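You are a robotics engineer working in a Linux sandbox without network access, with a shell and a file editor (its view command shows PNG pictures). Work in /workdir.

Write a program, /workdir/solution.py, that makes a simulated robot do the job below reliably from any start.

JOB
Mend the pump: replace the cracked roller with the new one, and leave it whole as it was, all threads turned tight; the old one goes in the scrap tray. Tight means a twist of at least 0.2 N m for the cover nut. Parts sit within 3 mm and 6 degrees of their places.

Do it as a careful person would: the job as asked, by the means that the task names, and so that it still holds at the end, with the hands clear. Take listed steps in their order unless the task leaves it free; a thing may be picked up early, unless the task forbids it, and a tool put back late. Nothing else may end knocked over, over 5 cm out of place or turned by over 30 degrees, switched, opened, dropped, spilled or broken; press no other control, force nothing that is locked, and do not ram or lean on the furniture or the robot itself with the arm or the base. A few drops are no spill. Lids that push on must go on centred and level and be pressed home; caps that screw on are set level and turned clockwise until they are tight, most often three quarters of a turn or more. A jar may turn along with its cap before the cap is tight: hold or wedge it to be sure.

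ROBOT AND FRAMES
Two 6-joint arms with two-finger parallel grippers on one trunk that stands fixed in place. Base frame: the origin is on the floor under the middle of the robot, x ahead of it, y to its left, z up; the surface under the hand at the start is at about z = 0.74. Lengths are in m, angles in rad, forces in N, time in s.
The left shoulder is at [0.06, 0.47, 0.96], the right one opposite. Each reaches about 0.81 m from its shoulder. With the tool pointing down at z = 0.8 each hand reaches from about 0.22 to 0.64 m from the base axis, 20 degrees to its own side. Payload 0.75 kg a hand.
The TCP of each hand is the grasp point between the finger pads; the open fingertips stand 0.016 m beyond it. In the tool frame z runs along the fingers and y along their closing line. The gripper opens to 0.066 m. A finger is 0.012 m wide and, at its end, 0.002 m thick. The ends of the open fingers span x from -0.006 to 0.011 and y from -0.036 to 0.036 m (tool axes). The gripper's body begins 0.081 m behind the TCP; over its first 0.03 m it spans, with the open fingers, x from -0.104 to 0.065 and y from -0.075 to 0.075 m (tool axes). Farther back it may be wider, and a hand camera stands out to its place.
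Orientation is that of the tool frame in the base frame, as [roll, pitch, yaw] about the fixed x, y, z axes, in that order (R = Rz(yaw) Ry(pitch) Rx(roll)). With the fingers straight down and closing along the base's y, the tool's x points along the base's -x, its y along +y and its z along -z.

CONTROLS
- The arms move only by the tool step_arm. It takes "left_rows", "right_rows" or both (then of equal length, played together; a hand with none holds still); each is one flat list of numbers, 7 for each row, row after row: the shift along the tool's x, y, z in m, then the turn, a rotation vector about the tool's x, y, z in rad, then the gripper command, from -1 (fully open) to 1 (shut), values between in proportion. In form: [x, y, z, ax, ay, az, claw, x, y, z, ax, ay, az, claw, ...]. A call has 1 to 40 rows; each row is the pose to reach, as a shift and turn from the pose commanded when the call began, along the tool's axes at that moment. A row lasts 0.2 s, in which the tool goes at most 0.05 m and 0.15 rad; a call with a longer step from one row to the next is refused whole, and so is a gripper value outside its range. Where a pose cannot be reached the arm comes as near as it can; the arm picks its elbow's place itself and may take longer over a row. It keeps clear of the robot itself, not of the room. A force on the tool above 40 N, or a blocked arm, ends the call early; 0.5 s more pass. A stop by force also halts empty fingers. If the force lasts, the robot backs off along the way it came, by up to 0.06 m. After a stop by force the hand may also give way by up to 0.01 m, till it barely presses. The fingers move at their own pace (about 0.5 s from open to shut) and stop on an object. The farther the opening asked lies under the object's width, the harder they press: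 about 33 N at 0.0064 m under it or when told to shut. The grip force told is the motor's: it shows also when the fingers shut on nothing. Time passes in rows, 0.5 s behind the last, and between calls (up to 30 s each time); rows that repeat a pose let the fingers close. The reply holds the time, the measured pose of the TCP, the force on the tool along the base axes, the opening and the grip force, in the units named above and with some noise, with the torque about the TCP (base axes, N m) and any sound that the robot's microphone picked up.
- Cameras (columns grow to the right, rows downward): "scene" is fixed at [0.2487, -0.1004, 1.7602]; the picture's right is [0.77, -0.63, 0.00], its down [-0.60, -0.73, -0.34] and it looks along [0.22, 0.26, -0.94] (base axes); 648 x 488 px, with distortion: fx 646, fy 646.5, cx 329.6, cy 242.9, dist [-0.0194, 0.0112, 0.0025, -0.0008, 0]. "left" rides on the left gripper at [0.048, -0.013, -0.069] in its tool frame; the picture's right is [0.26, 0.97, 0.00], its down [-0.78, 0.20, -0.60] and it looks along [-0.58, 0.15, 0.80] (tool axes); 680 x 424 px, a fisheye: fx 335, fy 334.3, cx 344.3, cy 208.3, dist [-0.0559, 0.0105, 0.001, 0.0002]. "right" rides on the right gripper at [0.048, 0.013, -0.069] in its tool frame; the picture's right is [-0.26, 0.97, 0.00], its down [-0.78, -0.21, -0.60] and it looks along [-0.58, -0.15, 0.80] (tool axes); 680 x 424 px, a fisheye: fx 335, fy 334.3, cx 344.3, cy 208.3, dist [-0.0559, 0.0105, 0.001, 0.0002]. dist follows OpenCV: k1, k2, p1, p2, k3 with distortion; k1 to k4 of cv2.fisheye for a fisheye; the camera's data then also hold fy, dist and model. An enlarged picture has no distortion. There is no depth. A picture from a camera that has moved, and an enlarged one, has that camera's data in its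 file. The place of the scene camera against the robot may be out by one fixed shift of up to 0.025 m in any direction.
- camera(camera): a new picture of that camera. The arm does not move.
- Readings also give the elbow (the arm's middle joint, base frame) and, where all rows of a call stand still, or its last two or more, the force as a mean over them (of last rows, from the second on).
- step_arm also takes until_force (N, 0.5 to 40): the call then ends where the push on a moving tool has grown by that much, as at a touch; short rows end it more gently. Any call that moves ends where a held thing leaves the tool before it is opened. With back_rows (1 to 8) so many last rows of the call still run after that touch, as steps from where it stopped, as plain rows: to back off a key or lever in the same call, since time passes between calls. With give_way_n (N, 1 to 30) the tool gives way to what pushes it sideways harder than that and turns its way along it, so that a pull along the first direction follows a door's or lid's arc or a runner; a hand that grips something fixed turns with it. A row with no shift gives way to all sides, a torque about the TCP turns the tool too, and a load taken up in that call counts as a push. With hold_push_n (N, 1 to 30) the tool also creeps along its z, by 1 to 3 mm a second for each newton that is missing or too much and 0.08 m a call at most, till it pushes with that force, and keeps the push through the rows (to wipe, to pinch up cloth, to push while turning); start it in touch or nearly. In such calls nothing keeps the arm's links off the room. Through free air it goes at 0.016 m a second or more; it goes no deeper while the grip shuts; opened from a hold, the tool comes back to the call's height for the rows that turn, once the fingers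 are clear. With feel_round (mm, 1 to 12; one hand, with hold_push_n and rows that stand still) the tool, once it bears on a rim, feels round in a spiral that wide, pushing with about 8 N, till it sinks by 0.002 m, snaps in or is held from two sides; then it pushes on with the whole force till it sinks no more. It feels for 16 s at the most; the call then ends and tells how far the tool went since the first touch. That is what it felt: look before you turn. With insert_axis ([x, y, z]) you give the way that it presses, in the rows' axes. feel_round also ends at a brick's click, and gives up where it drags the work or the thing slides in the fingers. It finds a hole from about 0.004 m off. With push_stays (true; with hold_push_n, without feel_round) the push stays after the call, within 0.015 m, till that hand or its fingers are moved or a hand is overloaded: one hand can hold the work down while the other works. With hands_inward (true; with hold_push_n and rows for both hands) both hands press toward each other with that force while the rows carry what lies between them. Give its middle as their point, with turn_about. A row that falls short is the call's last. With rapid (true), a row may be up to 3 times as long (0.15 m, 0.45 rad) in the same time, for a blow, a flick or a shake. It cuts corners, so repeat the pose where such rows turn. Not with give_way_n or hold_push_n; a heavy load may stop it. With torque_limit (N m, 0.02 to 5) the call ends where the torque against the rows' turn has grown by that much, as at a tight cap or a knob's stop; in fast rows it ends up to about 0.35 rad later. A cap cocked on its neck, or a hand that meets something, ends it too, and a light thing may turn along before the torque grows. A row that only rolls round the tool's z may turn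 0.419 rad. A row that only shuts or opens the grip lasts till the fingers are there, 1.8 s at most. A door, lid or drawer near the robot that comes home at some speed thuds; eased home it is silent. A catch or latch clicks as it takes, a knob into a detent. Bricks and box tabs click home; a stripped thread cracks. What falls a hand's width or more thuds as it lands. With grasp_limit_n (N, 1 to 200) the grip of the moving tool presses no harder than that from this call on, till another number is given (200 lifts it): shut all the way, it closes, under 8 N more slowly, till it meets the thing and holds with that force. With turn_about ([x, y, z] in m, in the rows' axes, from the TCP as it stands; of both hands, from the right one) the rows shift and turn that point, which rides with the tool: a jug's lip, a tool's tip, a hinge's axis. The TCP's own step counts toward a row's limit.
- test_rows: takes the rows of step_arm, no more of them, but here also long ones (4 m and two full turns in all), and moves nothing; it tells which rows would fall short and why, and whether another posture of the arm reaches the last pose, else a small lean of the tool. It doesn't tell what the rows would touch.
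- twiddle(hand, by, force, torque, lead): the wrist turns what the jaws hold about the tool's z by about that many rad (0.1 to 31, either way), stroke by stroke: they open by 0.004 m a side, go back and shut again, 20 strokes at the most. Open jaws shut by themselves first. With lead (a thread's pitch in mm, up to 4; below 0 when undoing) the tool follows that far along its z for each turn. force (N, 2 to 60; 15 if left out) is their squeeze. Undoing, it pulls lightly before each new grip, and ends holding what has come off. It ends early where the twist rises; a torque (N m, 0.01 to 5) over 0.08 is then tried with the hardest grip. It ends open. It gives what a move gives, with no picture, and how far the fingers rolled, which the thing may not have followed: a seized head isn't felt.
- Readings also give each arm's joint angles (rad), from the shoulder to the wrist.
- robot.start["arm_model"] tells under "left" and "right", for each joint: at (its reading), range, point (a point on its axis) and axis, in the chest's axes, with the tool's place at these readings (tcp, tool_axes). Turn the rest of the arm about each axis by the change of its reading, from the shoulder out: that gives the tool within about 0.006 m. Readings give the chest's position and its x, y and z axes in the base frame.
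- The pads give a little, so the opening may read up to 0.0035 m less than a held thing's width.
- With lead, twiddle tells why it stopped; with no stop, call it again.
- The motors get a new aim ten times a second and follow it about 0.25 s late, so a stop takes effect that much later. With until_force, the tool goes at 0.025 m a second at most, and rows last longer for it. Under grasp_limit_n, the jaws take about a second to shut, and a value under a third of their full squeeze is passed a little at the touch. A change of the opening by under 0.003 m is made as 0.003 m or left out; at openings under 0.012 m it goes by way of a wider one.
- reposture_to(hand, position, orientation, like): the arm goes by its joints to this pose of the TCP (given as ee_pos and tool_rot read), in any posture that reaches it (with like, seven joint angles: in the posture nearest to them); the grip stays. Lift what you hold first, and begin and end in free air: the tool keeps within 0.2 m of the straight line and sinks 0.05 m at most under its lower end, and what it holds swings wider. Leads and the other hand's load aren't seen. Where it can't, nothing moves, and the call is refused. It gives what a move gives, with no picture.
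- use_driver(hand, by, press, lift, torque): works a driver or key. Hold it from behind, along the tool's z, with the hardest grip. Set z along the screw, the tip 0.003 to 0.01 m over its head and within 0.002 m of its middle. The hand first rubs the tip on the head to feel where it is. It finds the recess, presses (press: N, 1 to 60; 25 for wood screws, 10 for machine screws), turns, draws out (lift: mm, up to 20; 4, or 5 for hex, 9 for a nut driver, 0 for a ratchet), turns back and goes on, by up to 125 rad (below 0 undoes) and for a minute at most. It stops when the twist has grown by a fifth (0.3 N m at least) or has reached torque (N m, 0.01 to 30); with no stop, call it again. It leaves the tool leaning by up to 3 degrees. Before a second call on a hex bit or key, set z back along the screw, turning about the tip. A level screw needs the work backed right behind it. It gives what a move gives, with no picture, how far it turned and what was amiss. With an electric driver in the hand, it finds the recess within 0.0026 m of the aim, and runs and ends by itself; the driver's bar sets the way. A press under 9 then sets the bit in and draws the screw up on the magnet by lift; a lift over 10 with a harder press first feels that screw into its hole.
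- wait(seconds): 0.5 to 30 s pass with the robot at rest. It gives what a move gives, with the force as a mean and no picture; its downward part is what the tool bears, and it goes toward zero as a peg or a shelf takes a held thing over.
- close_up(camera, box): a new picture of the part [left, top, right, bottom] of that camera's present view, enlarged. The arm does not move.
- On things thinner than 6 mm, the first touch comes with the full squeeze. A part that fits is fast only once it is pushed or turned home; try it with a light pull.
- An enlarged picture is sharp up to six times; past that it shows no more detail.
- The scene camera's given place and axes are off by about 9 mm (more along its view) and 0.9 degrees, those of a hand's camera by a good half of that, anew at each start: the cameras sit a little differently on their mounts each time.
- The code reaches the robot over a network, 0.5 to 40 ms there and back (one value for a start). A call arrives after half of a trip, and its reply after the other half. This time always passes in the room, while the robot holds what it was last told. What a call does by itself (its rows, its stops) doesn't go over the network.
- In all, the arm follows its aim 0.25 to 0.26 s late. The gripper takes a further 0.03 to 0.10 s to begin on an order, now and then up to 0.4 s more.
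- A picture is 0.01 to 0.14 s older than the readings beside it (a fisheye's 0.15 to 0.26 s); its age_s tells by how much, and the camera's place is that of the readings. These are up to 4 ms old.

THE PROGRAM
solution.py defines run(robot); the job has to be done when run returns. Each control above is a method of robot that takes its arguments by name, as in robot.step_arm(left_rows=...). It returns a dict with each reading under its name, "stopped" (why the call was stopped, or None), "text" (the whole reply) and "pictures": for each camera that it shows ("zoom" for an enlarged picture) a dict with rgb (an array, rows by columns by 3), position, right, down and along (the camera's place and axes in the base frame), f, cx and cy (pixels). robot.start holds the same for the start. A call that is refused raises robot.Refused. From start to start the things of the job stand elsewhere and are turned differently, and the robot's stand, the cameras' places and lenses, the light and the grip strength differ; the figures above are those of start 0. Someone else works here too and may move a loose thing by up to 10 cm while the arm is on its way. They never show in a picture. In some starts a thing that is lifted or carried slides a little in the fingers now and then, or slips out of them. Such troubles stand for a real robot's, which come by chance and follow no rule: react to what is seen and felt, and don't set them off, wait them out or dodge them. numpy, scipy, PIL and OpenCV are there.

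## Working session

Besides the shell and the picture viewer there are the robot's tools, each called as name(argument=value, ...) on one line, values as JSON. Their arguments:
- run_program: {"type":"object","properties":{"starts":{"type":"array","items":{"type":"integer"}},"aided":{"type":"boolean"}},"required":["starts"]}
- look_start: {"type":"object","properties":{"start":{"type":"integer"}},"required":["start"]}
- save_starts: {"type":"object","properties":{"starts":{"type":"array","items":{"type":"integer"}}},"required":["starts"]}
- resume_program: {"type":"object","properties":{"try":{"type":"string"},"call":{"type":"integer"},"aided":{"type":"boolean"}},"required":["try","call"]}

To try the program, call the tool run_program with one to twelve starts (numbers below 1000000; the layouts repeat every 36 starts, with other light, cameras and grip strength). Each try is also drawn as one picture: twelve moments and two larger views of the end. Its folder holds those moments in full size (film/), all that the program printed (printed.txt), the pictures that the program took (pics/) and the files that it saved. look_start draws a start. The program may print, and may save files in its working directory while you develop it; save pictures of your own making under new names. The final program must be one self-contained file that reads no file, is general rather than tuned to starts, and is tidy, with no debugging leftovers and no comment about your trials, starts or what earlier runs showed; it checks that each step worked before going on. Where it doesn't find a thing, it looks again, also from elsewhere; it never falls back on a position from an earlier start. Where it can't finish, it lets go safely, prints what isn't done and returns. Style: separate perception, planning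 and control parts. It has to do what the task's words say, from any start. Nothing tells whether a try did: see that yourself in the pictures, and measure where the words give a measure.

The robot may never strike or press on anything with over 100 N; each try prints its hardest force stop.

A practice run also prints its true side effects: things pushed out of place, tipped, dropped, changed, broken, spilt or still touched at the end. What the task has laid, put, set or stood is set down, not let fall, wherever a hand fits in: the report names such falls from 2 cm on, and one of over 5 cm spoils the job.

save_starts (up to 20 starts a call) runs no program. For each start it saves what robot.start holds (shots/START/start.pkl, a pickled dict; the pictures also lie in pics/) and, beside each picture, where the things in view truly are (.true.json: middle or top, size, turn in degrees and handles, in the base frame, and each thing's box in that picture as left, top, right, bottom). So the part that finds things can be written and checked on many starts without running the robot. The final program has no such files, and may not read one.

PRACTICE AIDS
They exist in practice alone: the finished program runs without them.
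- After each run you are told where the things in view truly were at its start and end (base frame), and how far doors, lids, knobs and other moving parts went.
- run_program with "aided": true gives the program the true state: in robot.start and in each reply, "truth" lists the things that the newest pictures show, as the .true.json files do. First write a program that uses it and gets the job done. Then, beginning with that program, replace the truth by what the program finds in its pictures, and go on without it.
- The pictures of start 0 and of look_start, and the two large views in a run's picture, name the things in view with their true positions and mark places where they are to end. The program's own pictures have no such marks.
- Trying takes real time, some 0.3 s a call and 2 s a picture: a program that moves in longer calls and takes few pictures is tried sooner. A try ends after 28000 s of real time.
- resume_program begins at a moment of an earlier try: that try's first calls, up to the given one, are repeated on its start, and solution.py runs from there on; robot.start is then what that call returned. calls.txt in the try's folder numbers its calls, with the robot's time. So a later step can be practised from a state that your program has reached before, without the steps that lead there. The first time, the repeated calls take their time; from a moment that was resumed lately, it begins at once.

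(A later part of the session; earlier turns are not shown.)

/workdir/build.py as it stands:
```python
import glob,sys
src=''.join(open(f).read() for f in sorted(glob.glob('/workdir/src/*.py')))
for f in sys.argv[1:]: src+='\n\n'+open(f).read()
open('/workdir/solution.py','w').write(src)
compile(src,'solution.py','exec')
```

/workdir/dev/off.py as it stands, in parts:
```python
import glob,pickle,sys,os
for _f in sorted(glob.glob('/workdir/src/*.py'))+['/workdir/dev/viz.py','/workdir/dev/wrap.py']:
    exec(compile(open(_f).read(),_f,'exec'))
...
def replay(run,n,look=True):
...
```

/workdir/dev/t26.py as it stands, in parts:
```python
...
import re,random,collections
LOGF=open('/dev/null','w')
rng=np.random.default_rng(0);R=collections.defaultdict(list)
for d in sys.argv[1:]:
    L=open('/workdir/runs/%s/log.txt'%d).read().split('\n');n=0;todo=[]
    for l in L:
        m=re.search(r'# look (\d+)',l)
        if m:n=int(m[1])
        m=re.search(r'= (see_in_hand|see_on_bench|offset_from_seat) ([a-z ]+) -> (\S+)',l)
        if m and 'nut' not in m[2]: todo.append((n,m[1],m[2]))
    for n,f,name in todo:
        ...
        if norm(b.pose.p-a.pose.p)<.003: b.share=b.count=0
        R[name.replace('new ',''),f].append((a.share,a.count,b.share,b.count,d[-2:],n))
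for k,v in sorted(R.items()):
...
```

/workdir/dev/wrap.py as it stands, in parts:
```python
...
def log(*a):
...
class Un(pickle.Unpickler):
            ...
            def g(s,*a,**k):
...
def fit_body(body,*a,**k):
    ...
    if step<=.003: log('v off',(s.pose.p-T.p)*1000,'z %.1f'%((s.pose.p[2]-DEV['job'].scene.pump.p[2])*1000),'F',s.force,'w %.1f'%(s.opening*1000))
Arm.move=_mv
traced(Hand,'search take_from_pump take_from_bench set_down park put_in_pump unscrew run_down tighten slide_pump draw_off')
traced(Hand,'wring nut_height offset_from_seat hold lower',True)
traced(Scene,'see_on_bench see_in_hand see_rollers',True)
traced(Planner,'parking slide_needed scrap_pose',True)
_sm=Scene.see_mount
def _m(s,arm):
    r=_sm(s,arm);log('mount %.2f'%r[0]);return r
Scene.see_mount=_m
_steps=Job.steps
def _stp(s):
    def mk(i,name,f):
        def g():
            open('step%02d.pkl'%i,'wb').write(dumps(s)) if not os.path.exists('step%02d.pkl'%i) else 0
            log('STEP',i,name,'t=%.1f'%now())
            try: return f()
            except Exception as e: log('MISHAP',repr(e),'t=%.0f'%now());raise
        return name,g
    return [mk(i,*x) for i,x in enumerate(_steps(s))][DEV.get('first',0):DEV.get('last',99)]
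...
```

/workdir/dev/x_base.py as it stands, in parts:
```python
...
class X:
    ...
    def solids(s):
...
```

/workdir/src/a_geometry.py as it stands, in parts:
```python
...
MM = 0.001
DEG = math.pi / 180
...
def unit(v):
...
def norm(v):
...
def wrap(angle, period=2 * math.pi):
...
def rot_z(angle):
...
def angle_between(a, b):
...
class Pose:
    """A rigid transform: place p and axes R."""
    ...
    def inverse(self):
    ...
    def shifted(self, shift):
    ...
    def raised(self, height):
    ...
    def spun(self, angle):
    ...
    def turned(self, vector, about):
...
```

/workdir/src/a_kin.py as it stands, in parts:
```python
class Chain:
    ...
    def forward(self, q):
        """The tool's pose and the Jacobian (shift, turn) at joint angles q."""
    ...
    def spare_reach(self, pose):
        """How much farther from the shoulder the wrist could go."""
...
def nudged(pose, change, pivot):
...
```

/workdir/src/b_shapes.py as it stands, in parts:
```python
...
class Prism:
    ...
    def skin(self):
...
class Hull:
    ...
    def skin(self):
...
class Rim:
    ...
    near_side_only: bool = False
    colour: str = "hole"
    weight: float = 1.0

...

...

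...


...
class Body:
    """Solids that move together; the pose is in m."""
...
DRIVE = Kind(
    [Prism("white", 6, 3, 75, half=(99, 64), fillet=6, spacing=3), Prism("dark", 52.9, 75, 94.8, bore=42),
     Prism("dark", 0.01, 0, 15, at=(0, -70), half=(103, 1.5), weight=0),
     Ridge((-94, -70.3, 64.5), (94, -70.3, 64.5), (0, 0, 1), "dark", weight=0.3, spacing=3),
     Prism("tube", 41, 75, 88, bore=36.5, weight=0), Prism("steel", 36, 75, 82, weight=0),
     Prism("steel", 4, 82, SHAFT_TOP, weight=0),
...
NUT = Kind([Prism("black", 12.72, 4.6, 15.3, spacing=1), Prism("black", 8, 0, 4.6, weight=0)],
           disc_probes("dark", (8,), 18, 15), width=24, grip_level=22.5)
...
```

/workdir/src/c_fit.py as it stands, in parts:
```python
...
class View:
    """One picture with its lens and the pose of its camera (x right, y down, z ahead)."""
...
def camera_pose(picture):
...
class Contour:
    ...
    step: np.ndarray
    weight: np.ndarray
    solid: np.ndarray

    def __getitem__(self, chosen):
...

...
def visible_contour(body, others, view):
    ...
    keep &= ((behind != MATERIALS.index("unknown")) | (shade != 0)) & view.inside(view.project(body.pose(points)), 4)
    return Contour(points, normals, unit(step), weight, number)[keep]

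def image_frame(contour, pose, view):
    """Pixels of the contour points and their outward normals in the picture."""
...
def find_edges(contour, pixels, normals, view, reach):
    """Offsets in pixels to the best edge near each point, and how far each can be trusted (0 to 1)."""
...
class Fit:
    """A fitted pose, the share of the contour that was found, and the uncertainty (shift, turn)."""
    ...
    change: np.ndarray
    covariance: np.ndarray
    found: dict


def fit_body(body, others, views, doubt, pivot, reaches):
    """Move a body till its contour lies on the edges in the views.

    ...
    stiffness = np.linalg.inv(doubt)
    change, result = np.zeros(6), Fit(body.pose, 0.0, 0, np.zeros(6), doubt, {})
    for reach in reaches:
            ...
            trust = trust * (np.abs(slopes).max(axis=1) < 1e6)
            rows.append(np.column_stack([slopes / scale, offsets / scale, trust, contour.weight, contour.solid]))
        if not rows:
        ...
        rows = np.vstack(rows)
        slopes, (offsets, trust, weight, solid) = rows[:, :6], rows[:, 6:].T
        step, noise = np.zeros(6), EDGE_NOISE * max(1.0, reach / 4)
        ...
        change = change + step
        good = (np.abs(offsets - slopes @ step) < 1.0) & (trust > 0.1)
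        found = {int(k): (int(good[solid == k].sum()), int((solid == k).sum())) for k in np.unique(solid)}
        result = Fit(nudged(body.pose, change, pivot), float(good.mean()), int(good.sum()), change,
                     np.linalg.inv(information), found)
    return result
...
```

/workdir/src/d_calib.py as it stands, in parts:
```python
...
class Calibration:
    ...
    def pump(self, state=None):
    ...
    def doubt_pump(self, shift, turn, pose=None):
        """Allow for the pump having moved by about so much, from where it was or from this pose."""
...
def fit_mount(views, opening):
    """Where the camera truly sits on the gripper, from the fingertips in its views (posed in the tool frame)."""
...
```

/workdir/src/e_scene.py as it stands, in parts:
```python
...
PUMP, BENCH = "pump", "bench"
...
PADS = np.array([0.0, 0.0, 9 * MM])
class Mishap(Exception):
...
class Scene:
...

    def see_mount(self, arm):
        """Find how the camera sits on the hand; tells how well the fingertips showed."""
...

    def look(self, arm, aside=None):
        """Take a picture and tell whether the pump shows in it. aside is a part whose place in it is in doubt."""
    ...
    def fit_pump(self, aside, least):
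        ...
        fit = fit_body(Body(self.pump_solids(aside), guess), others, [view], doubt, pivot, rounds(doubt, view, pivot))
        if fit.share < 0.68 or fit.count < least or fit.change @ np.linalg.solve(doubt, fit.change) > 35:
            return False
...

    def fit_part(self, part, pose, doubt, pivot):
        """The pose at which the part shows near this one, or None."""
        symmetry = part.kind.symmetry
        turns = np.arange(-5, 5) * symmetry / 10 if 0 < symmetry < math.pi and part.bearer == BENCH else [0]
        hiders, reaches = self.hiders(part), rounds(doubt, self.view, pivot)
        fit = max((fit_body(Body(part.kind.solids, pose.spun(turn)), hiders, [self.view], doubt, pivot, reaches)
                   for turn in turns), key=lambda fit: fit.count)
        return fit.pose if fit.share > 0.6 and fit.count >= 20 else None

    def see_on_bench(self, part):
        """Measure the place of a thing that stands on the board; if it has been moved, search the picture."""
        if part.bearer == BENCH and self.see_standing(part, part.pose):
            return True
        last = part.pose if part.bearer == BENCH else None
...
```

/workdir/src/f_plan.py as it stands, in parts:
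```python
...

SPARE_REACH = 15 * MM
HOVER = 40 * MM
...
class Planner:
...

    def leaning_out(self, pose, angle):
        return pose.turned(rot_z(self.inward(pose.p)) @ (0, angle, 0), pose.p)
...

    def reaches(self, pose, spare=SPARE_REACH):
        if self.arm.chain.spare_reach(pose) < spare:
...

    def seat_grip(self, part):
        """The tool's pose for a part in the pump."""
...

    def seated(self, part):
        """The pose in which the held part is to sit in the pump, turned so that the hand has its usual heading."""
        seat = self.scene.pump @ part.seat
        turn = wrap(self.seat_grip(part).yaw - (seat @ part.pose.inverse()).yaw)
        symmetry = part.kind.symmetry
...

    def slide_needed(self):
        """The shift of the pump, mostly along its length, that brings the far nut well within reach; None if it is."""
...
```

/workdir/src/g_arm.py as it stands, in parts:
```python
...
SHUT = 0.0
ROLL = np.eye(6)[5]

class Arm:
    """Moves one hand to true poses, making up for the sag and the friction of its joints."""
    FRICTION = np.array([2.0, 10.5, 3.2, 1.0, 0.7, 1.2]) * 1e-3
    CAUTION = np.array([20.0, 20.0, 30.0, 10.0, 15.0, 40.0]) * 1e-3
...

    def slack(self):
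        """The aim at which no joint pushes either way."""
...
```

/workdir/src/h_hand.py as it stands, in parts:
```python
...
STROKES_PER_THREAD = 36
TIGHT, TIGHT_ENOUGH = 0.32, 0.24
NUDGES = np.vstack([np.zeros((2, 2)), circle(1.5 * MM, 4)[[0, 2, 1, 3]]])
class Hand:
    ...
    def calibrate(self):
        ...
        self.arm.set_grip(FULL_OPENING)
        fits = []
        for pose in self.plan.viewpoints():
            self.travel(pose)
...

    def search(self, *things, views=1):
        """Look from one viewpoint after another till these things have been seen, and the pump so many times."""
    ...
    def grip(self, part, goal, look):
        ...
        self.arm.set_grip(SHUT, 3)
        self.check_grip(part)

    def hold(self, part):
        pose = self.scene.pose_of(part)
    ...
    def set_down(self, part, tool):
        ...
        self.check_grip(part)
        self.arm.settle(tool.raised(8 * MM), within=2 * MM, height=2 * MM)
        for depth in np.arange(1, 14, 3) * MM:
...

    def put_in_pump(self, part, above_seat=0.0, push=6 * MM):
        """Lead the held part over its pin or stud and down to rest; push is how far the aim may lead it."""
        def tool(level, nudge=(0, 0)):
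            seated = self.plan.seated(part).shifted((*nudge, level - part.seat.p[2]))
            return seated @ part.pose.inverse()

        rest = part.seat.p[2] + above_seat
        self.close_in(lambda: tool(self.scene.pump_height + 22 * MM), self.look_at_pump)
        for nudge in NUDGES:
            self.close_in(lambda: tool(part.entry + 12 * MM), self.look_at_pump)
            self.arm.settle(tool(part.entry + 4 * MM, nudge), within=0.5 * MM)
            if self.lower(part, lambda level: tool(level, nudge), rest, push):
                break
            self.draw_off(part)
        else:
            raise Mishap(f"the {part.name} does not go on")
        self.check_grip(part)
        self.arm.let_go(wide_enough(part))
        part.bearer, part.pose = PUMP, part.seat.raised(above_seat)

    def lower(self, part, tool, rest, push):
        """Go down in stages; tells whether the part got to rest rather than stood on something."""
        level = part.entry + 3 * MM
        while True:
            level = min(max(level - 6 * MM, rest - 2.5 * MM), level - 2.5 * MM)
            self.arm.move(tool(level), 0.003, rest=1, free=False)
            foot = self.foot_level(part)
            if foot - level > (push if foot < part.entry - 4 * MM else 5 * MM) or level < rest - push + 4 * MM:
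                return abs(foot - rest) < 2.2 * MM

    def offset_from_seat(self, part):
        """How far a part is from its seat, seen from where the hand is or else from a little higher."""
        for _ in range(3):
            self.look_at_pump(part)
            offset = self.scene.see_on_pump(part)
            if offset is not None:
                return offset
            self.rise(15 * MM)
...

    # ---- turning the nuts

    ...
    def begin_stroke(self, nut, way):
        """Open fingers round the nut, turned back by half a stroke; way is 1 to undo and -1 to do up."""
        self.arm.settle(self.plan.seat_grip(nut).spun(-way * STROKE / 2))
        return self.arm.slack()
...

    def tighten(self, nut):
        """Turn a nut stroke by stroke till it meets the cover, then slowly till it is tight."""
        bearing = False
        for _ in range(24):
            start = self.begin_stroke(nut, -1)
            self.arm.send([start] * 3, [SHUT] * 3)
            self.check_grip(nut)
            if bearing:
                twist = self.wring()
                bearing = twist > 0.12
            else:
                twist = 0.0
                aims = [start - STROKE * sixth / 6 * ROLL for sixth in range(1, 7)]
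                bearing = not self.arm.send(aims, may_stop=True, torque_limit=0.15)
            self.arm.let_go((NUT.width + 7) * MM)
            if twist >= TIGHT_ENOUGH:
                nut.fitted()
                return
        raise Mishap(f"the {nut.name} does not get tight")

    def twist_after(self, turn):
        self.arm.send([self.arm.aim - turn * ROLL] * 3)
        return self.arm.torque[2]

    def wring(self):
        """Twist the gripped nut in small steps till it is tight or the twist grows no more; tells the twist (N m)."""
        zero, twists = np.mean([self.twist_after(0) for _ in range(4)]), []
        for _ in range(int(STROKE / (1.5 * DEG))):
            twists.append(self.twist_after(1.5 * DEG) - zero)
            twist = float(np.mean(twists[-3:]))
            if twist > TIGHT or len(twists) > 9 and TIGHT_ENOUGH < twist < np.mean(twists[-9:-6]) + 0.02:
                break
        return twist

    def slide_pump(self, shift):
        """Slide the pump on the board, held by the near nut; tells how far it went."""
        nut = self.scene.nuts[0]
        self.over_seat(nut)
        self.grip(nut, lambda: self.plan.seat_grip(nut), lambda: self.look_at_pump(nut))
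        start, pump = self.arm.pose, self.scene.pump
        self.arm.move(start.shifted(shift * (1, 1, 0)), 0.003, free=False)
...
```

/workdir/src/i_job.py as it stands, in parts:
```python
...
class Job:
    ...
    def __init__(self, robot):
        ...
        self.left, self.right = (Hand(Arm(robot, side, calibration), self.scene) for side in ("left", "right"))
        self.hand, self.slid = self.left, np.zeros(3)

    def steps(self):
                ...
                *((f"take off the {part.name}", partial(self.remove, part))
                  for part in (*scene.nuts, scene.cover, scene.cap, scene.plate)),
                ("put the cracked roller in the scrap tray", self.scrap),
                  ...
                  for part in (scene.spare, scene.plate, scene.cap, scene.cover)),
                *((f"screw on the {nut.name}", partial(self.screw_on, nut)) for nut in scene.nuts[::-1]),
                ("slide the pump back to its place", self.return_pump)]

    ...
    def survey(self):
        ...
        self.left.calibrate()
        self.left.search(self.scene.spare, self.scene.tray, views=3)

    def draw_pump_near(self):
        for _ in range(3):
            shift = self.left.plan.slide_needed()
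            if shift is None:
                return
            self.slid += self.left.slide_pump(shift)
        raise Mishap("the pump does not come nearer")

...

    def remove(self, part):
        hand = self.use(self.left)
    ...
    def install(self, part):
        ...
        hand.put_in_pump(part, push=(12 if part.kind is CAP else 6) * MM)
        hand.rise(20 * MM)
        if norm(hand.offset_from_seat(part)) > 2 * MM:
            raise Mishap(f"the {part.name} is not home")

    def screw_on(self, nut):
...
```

```bash
cd /workdir; cat > dev/t27.py <<'E'
# tune rims of plate / roller on recorded looks
import off
from off import *
off.LOGF=open('/dev/null','w')
import re,collections
C=[]
for d in ['025_start%d'%k for k in (38,41,42,60,62,70)]:
    n=0;cnt=collections.Counter()
    for l in open('/workdir/runs/%s/log.txt'%d):
        m=re.search(r'# look (\d+)',l)
        if m:n=int(m[1])
        m=re.search(r'= (see_in_hand|see_on_bench|offset_from_seat) (roller plate|new roller) -> (\S+)',l)
        if m:
            cnt[m[1],m[2]]+=1
            if cnt[m[1],m[2]]>4: continue
            j,sc=replay(d,n);part=[p for p in sc.parts if p.name==m[2]][0]
            if part.bearer is None: continue
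            f={'see_in_hand':sc.see_in_hand,'see_on_bench':lambda p,sc=sc:sc.see_standing(p,p.pose),'offset_from_seat':sc.see_on_pump}[m[1]]
            DEV['fits']=[];f(part);fit=max(DEV['fits'],key=lambda f:f.count)
            C.append((sc,part,m[1],fit.pose))
# radial residual per solid
R=collections.defaultdict(list)
for sc,part,f,pose in C:
    c=visible_contour(Body(part.kind.solids,pose),sc.hiders(part),sc.view)
    px,n=image_frame(c,pose,sc.view);o,t=find_edges(c,px,n,sc.view,4)
    mm=np.linalg.norm(pose(c.points)-sc.view.pose.p,axis=1)/335*1000
    for k in np.unique(c.solid):
        m=c.solid==k;g=m&(t>.1)
        R[part.name,f,min(k,3)].append((m.sum(),g.sum()/m.sum(),np.median((o*mm)[g]) if g.any() else np.nan,(g&(abs(o)<1)).sum()/m.sum()))
for k,v in sorted(R.items()): print(k,'n %.0f trusted %.2f offset mm %.2f good %.2f'%tuple(np.nanmean(v,axis=0)),'min good %.2f'%np.min(np.array(v)[:,3]))
E
cd dev; python3 t27.py 2>&1 | tail -22
```

```text
('new roller', 'offset_from_seat', np.int64(1)) n 25 trusted 0.95 offset mm 0.03 good 0.79 min good 0.76
('new roller', 'offset_from_seat', np.int64(2)) n 24 trusted 0.99 offset mm 0.00 good 0.94 min good 0.91
('new roller', 'see_in_hand', np.int64(0)) n 17 trusted 1.00 offset mm -0.03 good 0.97 min good 0.75
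('new roller', 'see_in_hand', np.int64(1)) n 25 trusted 0.99 offset mm -0.05 good 0.64 min good 0.44
('new roller', 'see_in_hand', np.int64(2)) n 22 trusted 0.87 offset mm 0.10 good 0.58 min good 0.38
('new roller', 'see_on_bench', np.int64(0)) n 126 trusted 0.98 offset mm -0.01 good 0.91 min good 0.77
('new roller', 'see_on_bench', np.int64(1)) n 25 trusted 0.99 offset mm -0.43 good 0.39 min good 0.00
('new roller', 'see_on_bench', np.int64(2)) n 22 trusted 1.00 offset mm -0.01 good 0.98 min good 0.91
('roller plate', 'offset_from_seat', np.int64(0)) n 45 trusted 1.00 offset mm 0.00 good 0.97 min good 0.92
('roller plate', 'offset_from_seat', np.int64(2)) n 19 trusted 1.00 offset mm 0.10 good 0.90 min good 0.75
('roller plate', 'offset_from_seat', np.int64(3)) n 19 trusted 1.00 offset mm -0.13 good 0.86 min good 0.62
('roller plate', 'see_in_hand', np.int64(0)) n 52 trusted 0.94 offset mm 0.01 good 0.85 min good 0.76
('roller plate', 'see_in_hand', np.int64(2)) n 28 trusted 1.00 offset mm -0.04 good 0.76 min good 0.64
('roller plate', 'see_in_hand', np.int64(3)) n 24 trusted 0.80 offset mm -0.01 good 0.54 min good 0.33
('roller plate', 'see_on_bench', np.int64(0)) n 113 trusted 1.00 offset mm 0.00 good 0.93 min good 0.77
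('roller plate', 'see_on_bench', np.int64(2)) n 28 trusted 0.99 offset mm -0.09 good 0.56 min good 0.18
('roller plate', 'see_on_bench', np.int64(3)) n 18 trusted 0.96 offset mm -0.33 good 0.60 min good 0.00
```

```bash
cd /workdir; python3 - <<'E'
import re
def sub(f,a,b,n=1):
    s=open(f).read();assert s.count(a)>=1,(f,a);open(f,'w').write(s.replace(a,b) if n==0 else s.replace(a,b,n))
sub('src/b_shapes.py','''    colour: str = "hole"
    weight: float = 1.0''','''    colour: str = "hole"
    weight: float = 0.45''')
sub('src/c_fit.py','''        good = (np.abs(offsets - slopes @ step) < 1.0) & (trust > 0.1)
        found = {int(k): (int(good[solid == k].sum()), int((solid == k).sum())) for k in np.unique(solid)}
        result = Fit(nudged(body.pose, change, pivot), float(good.mean()), int(good.sum()), change,
                     np.linalg.inv(information), found)''','''        good = (np.abs(offsets - slopes @ step) * weight < 1.0) & (trust > 0.1)
        result = Fit(nudged(body.pose, change, pivot), float(np.average(good, weights=weight)), int(good.sum()),
                     change, np.linalg.inv(information))''')
sub('src/c_fit.py','''    covariance: np.ndarray
    found: dict
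''','''    covariance: np.ndarray

    def surprise(self, doubt):
        """How unlikely the change is for this doubt: the square of so many standard deviations."""
        return float(self.change @ np.linalg.solve(doubt, self.change))
''')
sub('src/c_fit.py','np.zeros(6), doubt, {})','np.zeros(6), doubt)')
sub('src/c_fit.py',', trust, contour.weight, contour.solid]))',', trust, contour.weight]))')
sub('src/c_fit.py','(offsets, trust, weight, solid) = rows','(offsets, trust, weight) = rows')
sub('src/c_fit.py','''    weight: np.ndarray
    solid: np.ndarray
''','''    weight: np.ndarray
''')
sub('src/c_fit.py','unit(step), weight, number)[keep]','unit(step), weight)[keep]')
sub('src/e_scene.py','fit.change @ np.linalg.solve(doubt, fit.change) > 35','fit.surprise(doubt) > 35')
sub('dev/t26.py','from off import *','import off\nfrom off import *')
sub('dev/t26.py',"LOGF=open","off.LOGF=open")
sub('dev/t26.py'," and 'nut' not in m[2]"," and ('nut' not in m[2] or n%3==0)")
sub('dev/t26.py',"name.replace('new ','')","name.replace('new ','').replace('left ','').replace('right ','')")
E
cd dev; python3 t26.py 025_start{37,38,41,42,54,60,62,70} 2>&1 | tail -18 | cut -c1-200
```

```text
('cover', 'offset_from_seat') 7 low 0.96/90(54:67) 0.98/91(62:57) 0.99/92(38:58) 1.00/94(37:58) | med 1.00 | false 0.39/22
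('cover', 'see_in_hand') 15 low 1.00/50(60:78) 1.00/54(60:79) 1.00/54(62:55) 1.00/54(41:56) | med 1.00 | false 0.52/30 0.42/28 0.42/19
('cover', 'see_on_bench') 24 low 1.00/126(41:55) 1.00/126(60:26) 1.00/126(62:54) 1.00/126(38:27) | med 1.00 | false 0.43/47 0.40/38 0.39/40
('cover nut', 'offset_from_seat') 63 low 0.89/68(37:63) 0.91/40(37:9) 0.93/66(62:66) 0.93/40(70:6) | med 0.98 | false 0.48/29 0.45/18 0.42/14
('cover nut', 'see_in_hand') 8 low 0.87/27(62:72) 0.91/29(37:72) 0.94/33(38:72) 0.96/47(54:72) | med 0.96 | false 0.24/13 0.18/17
('cover nut', 'see_on_bench') 17 low 0.90/86(62:69) 0.92/88(70:69) 0.93/89(37:60) 0.94/90(38:60) | med 0.98 | false 0.25/23 0.24/19 0.22/21
('cracked roller', 'see_on_bench') 4 low 0.82/143(54:37) 0.88/150(54:40) 0.88/140(54:41) 0.97/170(54:38) | med 0.88 | false 0.41/49 0.14/16
('roller', 'offset_from_seat') 8 low 0.87/42(38:42) 0.90/43(62:42) 0.90/44(60:45) 0.90/45(42:41) | med 0.91 | false 0.36/22 0.34/23 0.18/12
('roller', 'see_in_hand') 16 low 0.75/40(41:42) 0.81/45(62:41) 0.87/53(60:44) 0.87/54(38:40) | med 0.92 | false 0.57/26 0.46/23 0.39/15
('roller', 'see_on_bench') 22 low 0.79/143(54:45) 0.81/144(60:38) 0.84/146(62:39) 0.85/141(60:37) | med 0.94 | false 0.23/42 0.21/20 0.20/31
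('roller plate', 'offset_from_seat') 7 low 0.95/103(70:46) 0.96/100(41:48) 0.99/105(37:47) 0.99/107(62:47) | med 0.99 | false 0.21/18 0.21/26 0.17/17
('roller plate', 'see_in_hand') 14 low 0.77/82(38:46) 0.80/88(60:63) 0.81/87(60:64) 0.83/87(62:45) | med 0.86 | false 0.31/54 0.22/34 0.21/39
('roller plate', 'see_on_bench') 39 low 0.69/105(42:51) 0.70/111(42:47) 0.70/110(60:57) 0.70/108(42:55) | med 0.89 | false 0.25/33 0.24/73 0.23/22
('shaft cap', 'offset_from_seat') 7 low 0.90/86(37:53) 0.90/86(70:51) 0.92/88(62:52) 0.92/88(60:70) | med 0.92 | false 0.44/25 0.30/29
('shaft cap', 'see_in_hand') 15 low 0.79/41(60:69) 0.84/43(37:51) 0.86/44(37:52) 0.92/47(38:51) | med 0.96 | false 0.38/35 0.27/19 0.24/13
('shaft cap', 'see_on_bench') 22 low 0.86/83(37:49) 0.93/89(70:47) 0.94/90(41:50) 0.95/91(62:30) | med 0.99 | false 0.19/18
```

```bash
cd /workdir; python3 - <<'E'
def sub(f,a,b):
    f='src/'+f+'.py';s=open(f).read();assert s.count(a)==1,(f,s.count(a),a);open(f,'w').write(s.replace(a,b))
def between(f,a,b,new):
    f='src/'+f+'.py';s=open(f).read();i=s.index(a);j=s.index(b,i) if b else len(s);open(f,'w').write(s[:i]+new+s[j:])
# ---- scene
between('e_scene','    def see_mount(','    def look(','''    def see_mount(self, arm, earlier):
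        """Find how the camera sits on the hand; tells how well the fingertips showed.

        They show best against the lightest background of this picture and the earlier ones, which it joins.
        """
        picture = self.robot.close_up(camera=arm.side, box=[180, 40, 510, 370])["pictures"]["zoom"]
        earlier.append(picture["rgb"])
        view = View({**picture, "rgb": np.max(earlier, axis=0)}, arm.read_pose.inverse() @ camera_pose(picture))
        mount, fit = fit_mount([view], arm.opening)
        return fit.share, mount

''')
between('e_scene','    def fit_part(','    def see_on_bench(','''    def fit_part(self, part, pose, doubt, pivot):
        """The pose at which the part shows near this one or, more plainly, somewhat farther off; else None."""
        symmetry = part.kind.symmetry
        turns = np.arange(-5, 5) * symmetry / 10 if 0 < symmetry < math.pi and part.bearer == BENCH else [0]
        hiders = self.hiders(part)
        for doubt, least in ((doubt, 0.6), (9 * doubt, 0.72)):
            fit = max((fit_body(Body(part.kind.solids, pose.spun(turn)), hiders, [self.view], doubt, pivot,
                                rounds(doubt, self.view, pivot)) for turn in turns), key=lambda fit: fit.count)
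            if fit.share > least and fit.count >= 20 and fit.surprise(doubt) < 30:
                return fit.pose
        return None

''')
# ---- plan
sub('f_plan','SPARE_REACH = 15 * MM','SPARE_REACH = 13 * MM\nMOST_SLIDE = 42 * MM')
between('f_plan','    def leaning_out(','    def reaches(','''    def leaning_out(self, pose, angle, about=(0, 0, 0)):
        return pose.turned(rot_z(self.inward(pose.p)) @ (0, angle, 0), pose(about))

    def within_reach(self, pose, about=(0, 0, 0)):
        """The same place for a point of the tool, with the hand leaning as far as it must to get there."""
        poses = (self.leaning_out(pose, lean * DEG, about) for lean in np.arange(0, 45, 0.5))
        return next((pose for pose in poses if self.arm.chain.spare_reach(pose) > SPARE_REACH), pose)

''')
between('f_plan','    def seat_grip(','    def seated(','''    def upright_grip(self, part):
        pose = self.scene.pump @ (part.pose if part.bearer == PUMP else part.seat)
        heading = pose.yaw + part.heading
        return grip_pose(part, pose, heading + math.pi * (abs(wrap(heading - self.inward(pose.p))) > 125 * DEG))

    def seat_grip(self, part):
        """The tool's pose for a part in the pump."""
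        return self.within_reach(self.upright_grip(part), PADS)

''')
sub('f_plan','turn = wrap(self.seat_grip(part).yaw','turn = wrap(self.upright_grip(part).yaw')
between('f_plan','    def slide_needed(',None,'''    def slide_needed(self, slid):
        """How far to draw the pump along its length so that the hand can stand about upright on the far nut.

        With what it has slid already, the pump stays near its place, on the board and clear of the things.
        """
        scene, chain = self.scene, self.arm.chain
        grip, way = self.upright_grip(scene.nuts[1]), -scene.pump.R[:, 0] * (1, 1, 0)
        if chain.spare_reach(self.leaning_out(grip, 2 * DEG)) > SPARE_REACH:
            return 0 * way
        rim = scene.pump(DRIVE.solids[0].skin() * (MM, MM, 0))
        board, things, length = scene.board(), scene.loose_bodies((BENCH,)), 0.0
        gap = min(12 * MM, clearance(rim, things).min())
        while (chain.spare_reach(grip.shifted(length * way)) < SPARE_REACH and norm(slid + length * way) < MOST_SLIDE
               and clearance(rim + length * way, things).min() >= gap
               and at_cells(board, rim + length * way).mean() > 0.7):
            length += 1 * MM
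        return length * way
''')
# ---- arm
sub('g_arm','ROLL = np.eye(6)[5]','SHOULDER, ROLL = np.eye(6)[[1, 5]]')
sub('g_arm','[2.0, 10.5, 3.2, 1.0, 0.7, 1.2]','[1.8, 12.5, 4.0, 0.8, 0.7, 1.0]')
sub('g_arm','''    def slack(self):''','''    def swung(self, q, height):
        """These joint readings, with the hand so much higher by a turn of the shoulder alone."""
        return q + SHOULDER * height / self.chain.forward(q)[1][2, 1]

    def sink(self, depth):
        """Lower the hand by the shoulder alone, so that its way does not depend on which joints stick."""
        rows = max(1, math.ceil(depth / (2.5 * MM)))
        self.follow(np.linspace(self.q, self.swung(self.q, -depth), rows + 1)[1:], free=False)

    def drag(self, shift):
        """Pull a heavy thing sideways; the aim goes on ahead for as long as the hand stays behind."""
        goal, ahead = self.pose.p + shift, self.pose
        while (goal - self.pose.p) @ unit(shift) > 1 * MM and norm(ahead.p - self.pose.p) < 45 * MM:
            ahead = ahead.shifted(4 * MM * unit(goal - self.pose.p + 3 * unit(shift) * MM))
            if not self.send(self.against_friction([self.joints_for(ahead)]), may_stop=True):
                return

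    def slack(self):''')
# ---- hand
between('h_hand','        fits = []\n','    def search(','''        fits, pictures = [], []
        for pose in self.plan.viewpoints():
            self.travel(pose)
            fits.append(self.scene.see_mount(self.arm, pictures))
            if len(fits) > 1 and fits[-1][0] > 0.94:
                break
        self.scene.calibration.mounts[self.arm.side] = max(fits[1:], key=lambda fit: fit[0])[1]

''')
between('h_hand','        self.arm.settle(tool.raised(8 * MM), within=2','        self.check_grip(part)\n        pose = self.scene.pose_of(part)\n        self.arm.let_go','''        self.arm.settle(tool.raised(7 * MM), within=2 * MM, height=2 * MM)
        for depth in np.arange(0, 17, 2) * MM:
            before = self.arm.pose.p[2]
            self.arm.move(tool.raised(-depth), 0.003, rest=1, free=False)
            if before - self.arm.pose.p[2] < 0.8 * MM and self.arm.pose.p[2] - tool.p[2] + depth > 2.5 * MM:
                break
''')
between('h_hand','    def put_in_pump(','    def offset_from_seat(','''    def put_in_pump(self, part, above_seat=0.0, push=6 * MM):
        """Lead the held part over its pin or stud and down to rest; push is how far the aim may lead it."""
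        def tool(level, nudge=(0, 0)):
            seated = self.plan.seated(part).shifted((*nudge, level - part.seat.p[2]))
            return self.plan.within_reach(seated @ part.pose.inverse(), part.pose.p)

        rest = part.seat.p[2] + above_seat
        self.close_in(lambda: tool(self.scene.pump_height + 22 * MM), self.look_at_pump)
        for nudge in NUDGES:
            self.close_in(lambda: tool(part.entry + 12 * MM), self.look_at_pump)
            if self.lower(part, partial(tool, nudge=nudge), rest, push):
                break
            self.draw_off(part)
        else:
            raise Mishap(f"the {part.name} does not go on")
        self.check_grip(part)
        self.arm.let_go(wide_enough(part))
        part.bearer, part.pose = PUMP, part.seat.raised(above_seat)

    def lower(self, part, tool, rest, push):
        """Go down in stages; tells whether the part got to rest rather than stood on something."""
        arm = self.arm
        ready = arm.swung(arm.joints_for(tool(part.entry - 1 * MM)), 5.5 * MM)
        arm.settle(self.scene.calibration.tool(arm.side, ready), within=0.5 * MM, tries=10)
        level = part.entry - 4 * MM
        arm.sink(self.foot_level(part) - level)
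        if self.foot_level(part) > part.entry - 2 * MM:
            level -= 2.5 * MM
            arm.sink(self.foot_level(part) - level)
        while True:
            foot = self.foot_level(part)
            if foot - level > (push if foot < part.entry - 1.5 * MM else 5 * MM) or level < rest - push + 4 * MM:
                return abs(foot - rest) < 2.5 * MM
            level = min(max(level - 6 * MM, rest - 2.5 * MM), level - 2.5 * MM)
            arm.move(tool(level), 0.003, rest=1, free=False)

''')
sub('h_hand','self.arm.settle(self.plan.seat_grip(nut).spun(-way * STROKE / 2))','self.arm.settle(self.plan.seat_grip(nut) @ Pose().spun(way * STROKE / 2))')
between('h_hand','    def tighten(',None,'''    def tighten(self, nut):
        """Turn a nut stroke by stroke till it meets the cover, then slowly till it is tight."""
        bearing = False
        for _ in range(24):
            start, twist = self.begin_stroke(nut, -1), 0.0
            idle = np.mean([self.twist_after(0) for _ in range(6)]) if bearing else 0.0
            self.arm.send([start] * 3, [SHUT] * 3)
            self.check_grip(nut)
            if bearing:
                twist = self.wring(idle)
                bearing = twist > 0.12
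            else:
                aims = [start - STROKE * sixth / 6 * ROLL for sixth in range(1, 7)]
                bearing = not self.arm.send(aims, may_stop=True, torque_limit=0.15)
            self.arm.let_go((NUT.width + 7) * MM)
            if twist >= TIGHT_ENOUGH:
                nut.fitted()
                return
        raise Mishap(f"the {nut.name} does not get tight")

    def twist_after(self, turn):
        """Roll the wrist clockwise and tell the twist against it (N m)."""
        self.arm.send([self.arm.aim - turn * ROLL] * 3)
        return -self.arm.torque @ self.arm.read_pose.axis

    def wring(self, idle):
        """Twist the gripped nut in small steps till it is tight or the twist grows no more; tells the most twist."""
        twists, means = [], []
        for _ in range(int(STROKE / (1.5 * DEG))):
            twists.append(self.twist_after(1.5 * DEG) - idle)
            means.append(sum(twists[-3:]) / 3)
            if means[-1] > TIGHT or max(means) > TIGHT_ENOUGH and np.argmax(means) < len(means) - 8:
                break
        return float(max(means))

    def slide_pump(self, shift):
        """Draw the pump over the board by its near nut."""
        nut = self.scene.nuts[0]
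        self.over_seat(nut)
        self.grip(nut, lambda: self.plan.seat_grip(nut), lambda: self.look_at_pump(nut))
        start = self.arm.pose
        self.arm.drag(shift)
        self.arm.let_go(wide_enough(nut))
        self.scene.pump = self.scene.pump.shifted((self.arm.pose.p - start.p) * (1, 1, 0))
        self.scene.calibration.doubt_pump(4 * MM, 3 * DEG, self.scene.pump)
        self.rise(HOVER)
        self.look_at_pump()
''')
sub('h_hand','TIGHT, TIGHT_ENOUGH = 0.32, 0.24','TIGHT, TIGHT_ENOUGH = 0.32, 0.235')
# ---- job
sub('i_job','self.hand, self.slid = self.left, np.zeros(3)','self.hand, self.pump_place = self.left, None')
sub('i_job','for part in (*scene.nuts, scene.cover','for part in (*scene.nuts[::-1], scene.cover')
sub('i_job','''for nut in scene.nuts[::-1]),
                ("slide the pump back to its place", self.return_pump)]''','''for nut in scene.nuts)]''')
between('i_job','    def draw_pump_near(','    def remove(','''    def draw_pump_near(self):
        for _ in range(2):
            shift = self.left.plan.slide_needed((self.scene.pump.p - self.pump_place) * (1, 1, 0))
            if norm(shift) > 5 * MM:
                self.left.slide_pump(shift)

''')
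sub('i_job','''self.scene.tray, views=3)
''','''self.scene.tray, views=3)
        self.pump_place = self.scene.pump.p
''')
sub('i_job','''        hand.rise(20 * MM)
        if norm(hand.offset_from_seat(part)) > 2 * MM:
            raise Mishap(f"the {part.name} is not home")
''','''        hand.check_home(part)
''')
sub('i_job','''        hand.rise(20 * MM)
        if norm(hand.offset_from_seat(nut)) > 1.8 * MM:
            raise Mishap(f"the {nut.name} is not home")
''','''        hand.check_home(nut)
''')
sub('h_hand','''    # ---- turning the nuts''','''    def check_home(self, part):
        self.rise(20 * MM)
        offset = self.offset_from_seat(part)
        if norm(offset[:2]) > 2.5 * MM or abs(offset[2]) > 1.8 * MM:
            part.pose = part.seat.shifted(offset)
            raise Mishap(f"the {part.name} is not home")

    # ---- turning the nuts''')
s=open('dev/wrap.py').read()
s=s.replace("def _m(s,arm):\n    r=_sm(s,arm)","def _m(s,arm,e):\n    r=_sm(s,arm,e)")
s=s.replace("Arm.move=_mv\n","""Arm.move=_mv
_sk=Arm.sink
def _sink(s,d):
    a=s.pose;_sk(s,d);log('v sink %.1f'%(d*1000),(s.pose.p-a.p)*1000,'z %.1f'%((s.pose.p[2]-DEV['job'].scene.pump.p[2])*1000),'F',s.force)
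Arm.sink=_sink
_dr=Arm.drag
def _drag(s,d):
    a=s.pose;n=len(DEV['sends']);_dr(s,d);log('v drag',d*1000,(s.pose.p-a.p)*1000,'steps',len(DEV['sends'])-n,'F',[int(norm(x[4])) for x in DEV['sends'][n:]],'tilt %.1f'%(angle_between(s.pose.axis,a.axis)/DEG))
Arm.drag=_drag
_tw=Hand.twist_after
def _twist(s,t):
    r=_tw(s,t);DEV.setdefault('tw',[]).append(r);return r
Hand.twist_after=_twist
_wr=Hand.wring
def _wring(s,idle):
    DEV['tw']=[];r=_wr(s,idle);log('twists idle %.3f'%idle,' '.join('%d'%(100*(t-idle)) for t in DEV['tw']));return r
Hand.wring=_wring
""")
open('dev/wrap.py','w').write(s)
E
grep -n "slide_needed" dev/*.py | head; cat dev/t17.py
```

```text
dev/t17.py:15:    out=[s];d=P.slide_needed();d=np.zeros(3) if d is None else d;out.append('slide %s'%(d@sc.pump.R*1000)[:2].round() if norm(d) else '');sc.pump=sc.pump.shifted(d)
dev/wrap.py:122:traced(Planner,'parking slide_needed scrap_pose',True)
exec(open('/workdir/dev/off.py').read())
LOGF=open('/dev/null','w');ims=[]
def tp(t): return Pose(t.get('centre',t.get('top'))[:2]+[.75],rot_z(t['yaw']*DEG))
for s in map(int,sys.argv[1:]) if sys.argv[1:] else range(36):
    j,st=at_start(s);sc=j.scene;arm=j.left.arm;g=truth(s);P=j.left.plan;t0=time.time()
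    sc.pump=tp(g('pump drive')[0]);sc.calibration.doubt_pump(0,0,sc.pump)
    sc.put(sc.spare,BENCH,tp([t for t in g('roller') if t['centre'][2]<0.8][0]));sc.put(sc.tray,BENCH,tp((g('scrap') or g('scrap tray'))[0]))
    B=tp(g('blue kit board')[0]) if g('blue kit board') else None
    if B is None:
        v=View(st['pictures']['scene']);fl=Chart(v,.75,[]).layer('board',0);sc.floor=fl;bd=sc.board()
    else:
        l=B.inverse()(np.dstack([GRID,GRID[...,:1]*0]));bd=(abs(l[...,0])<.297)&(abs(l[...,1])<.157)
    pts=np.column_stack([GRID.reshape(-1,2),np.full(GRID.size//2,.75)])
    sc.floor=np.where(bd&(clearance(pts,P.obstacles()).reshape(bd.shape)>.012),1.,-1.)
    out=[s];d=P.slide_needed();d=np.zeros(3) if d is None else d;out.append('slide %s'%(d@sc.pump.R*1000)[:2].round() if norm(d) else '');sc.pump=sc.pump.shifted(d)
    def hold(p,h=j.left,T=None):
        T=T or h.plan.seat_grip(p);h.arm.q=wrap(h.arm.joints_for(T));sc.put(p,h.arm,sc.pose_of(p))
    far=0
    try:
        for p in (*sc.nuts,sc.cover,sc.cap,sc.plate):
            if not P.reaches(P.seat_grip(p),.01): out.append('UNREACH '+p.name)
            hold(p);sc.put(p,BENCH,P.parking(p));far=max(far,norm(p.pose.p[:2]-(.06,.47)))
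        sc.cracked.seat=spot(0,-25,82);sc.cracked.fitted();sc.parts+=[Part('r',ROLLER,spot(*q,82)).fitted() for q in PINS[1:]];hold(sc.cracked)
        T=P.scrap_pose(sc.cracked)
        if T: out.append('L%d'%(angle_between(T.axis,-UP)/DEG))
        else:
            q=P.parking(sc.cracked,j.right.plan);out.append('hand%d'%(angle_between(q.axis,UP)/DEG));sc.put(sc.cracked,BENCH,Pose(q.p));T=j.right.plan.grasp(sc.cracked,sc.cracked.pose);out.append('Rg%d'%(angle_between(T.axis,-UP)/DEG));hold(sc.cracked,j.right,T)
            T=j.right.plan.scrap_pose(sc.cracked);out.append('R%d'%(angle_between(T.axis,-UP)/DEG) if T else 'NO R');sc.put(sc.cracked,BENCH,Pose(q.p))
        T=P.grasp(sc.spare,sc.spare.pose);out.append('spare %d h%d room %d'%(angle_between(T.axis,-UP)/DEG,wrap(T.yaw-P.inward(T.p))/DEG,1000*P.hand_room(T,.033,P.obstacles(sc.spare),sc.board())) if T else 'NO SPARE GRASP')
    except Mishap as e: out.append(str(e))
    print(*out,'far %d'%(far*1000),'%.0fs'%(time.time()-t0))
    im=np.dstack([sc.board()*150+50,bd*0+50,bd*0+50]).astype(np.uint8)
    for b,c in [(b,(255,255,255)) for b in P.obstacles()]: im[clearance(pts,[b]).reshape(bd.shape)<0]=c
    im[np.abs(np.linalg.norm(GRID-(.06,.47),axis=2)-.58)<.002]=(0,0,255)
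    im=np.ascontiguousarray(im[30:180,50:300][::-1,::-1]);cv2.putText(im,str(s),(3,14),0,.5,(0,255,0));ims.append(im)
mont(ims,6,250)
```

```bash
cd /workdir; sed -i 's/d=P.slide_needed();d=np.zeros(3) if d is None else d;/d=P.slide_needed(np.zeros(3));/; s/sc.pump=sc.pump.shifted(d)$/sc.pump=sc.pump.shifted(d);out.append("lean %.1f"%(angle_between(P.seat_grip(sc.nuts[1]).axis,-UP)\/DEG))/; s/(\*sc.nuts,sc.cover/(*sc.nuts[::-1],sc.cover/' dev/t17.py; cd dev; python3 t17.py 2>&1 | tail -37 | cut -c1-120
```

```text
0  lean 0.0 hand0 Rg0 R2 spare 0 h0 room 19 far 516 3s
1  lean 0.0 L12 spare 0 h-78 room 8 far 519 5s
2  lean 0.0 L13 spare 0 h0 room 29 far 498 3s
3  lean 0.0 L11 spare 0 h0 room 22 far 526 5s
4  lean 0.0 L17 spare 0 h0 room 16 far 529 4s
5  lean 0.0 L20 spare 0 h0 room 26 far 518 5s
6  lean 0.0 L21 spare 0 h0 room 44 far 576 11s
7  lean 0.0 L26 spare 0 h0 room 14 far 511 3s
8 slide [-34.   0.] lean 0.0 hand0 Rg0 R18 spare 0 h0 room 24 far 516 4s
9  lean 0.0 L9 spare 0 h0 room 26 far 461 2s
10  lean 0.0 L16 spare 0 h36 room 11 far 519 4s
11  lean 1.0 L21 spare 0 h0 room 12 far 528 3s
12 slide [-26.  -0.] lean 0.0 hand0 Rg0 R2 spare 0 h0 room 26 far 529 7s
13  lean 0.0 L0 spare 0 h0 room 12 far 529 2s
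14  lean 0.0 hand0 Rg0 R0 spare 0 h0 room 26 far 527 5s
15  lean 0.0 hand0 Rg0 R0 spare 0 h0 room 31 far 570 4s
16  lean 0.0 L24 spare 0 h0 room 12 far 528 2s
17  lean 0.0 L8 spare 0 h0 room 15 far 434 2s
18  lean 0.0 hand0 Rg0 R0 spare 4 h-78 room 8 far 549 1s
19  lean 0.0 L9 spare 12 h0 room 9 far 520 3s
20  lean 0.0 L16 spare 0 h0 room 27 far 487 3s
21  lean 0.0 L18 spare 0 h0 room 8 far 500 2s
22  lean 0.0 L0 spare 0 h0 room 23 far 481 2s
23  lean 0.0 L2 spare 0 h0 room 20 far 502 3s
24  lean 0.0 L32 spare 7 h35 room 1 far 528 5s
25  lean 0.0 L25 spare 0 h0 room 26 far 528 3s
26  lean 0.0 L14 spare 0 h-144 room 4 far 489 5s
27  lean 2.0 hand0 Rg0 R0 spare 0 h0 room 40 far 520 3s
28 slide [-42.   0.] lean 2.0 hand0 Rg0 R29 spare 0 h0 room 33 far 556 9s
29 slide [-38.  -0.] lean 0.0 hand0 Rg0 R0 spare 0 h0 room 16 far 475 3s
30  lean 0.0 L0 spare 0 h0 room 22 far 484 3s
31  lean 0.0 hand0 Rg0 R0 spare 0 h0 room 26 far 517 2s
32  lean 0.0 L11 spare 0 h0 room 25 far 500 2s
33  lean 0.0 L0 spare 0 h0 room 47 far 518 1s
34  lean 0.0 L28 spare 0 h0 room 11 far 469 3s
35 slide [-39.  -0.] lean 0.0 hand0 Rg0 R1 spare 15 h-36 room 8 far 517 3s
```

```bash
cd /workdir; python3 build.py dev/wrap.py; python3 -m pyflakes solution.py 2>/dev/null | head
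```

```text
(no output)
```

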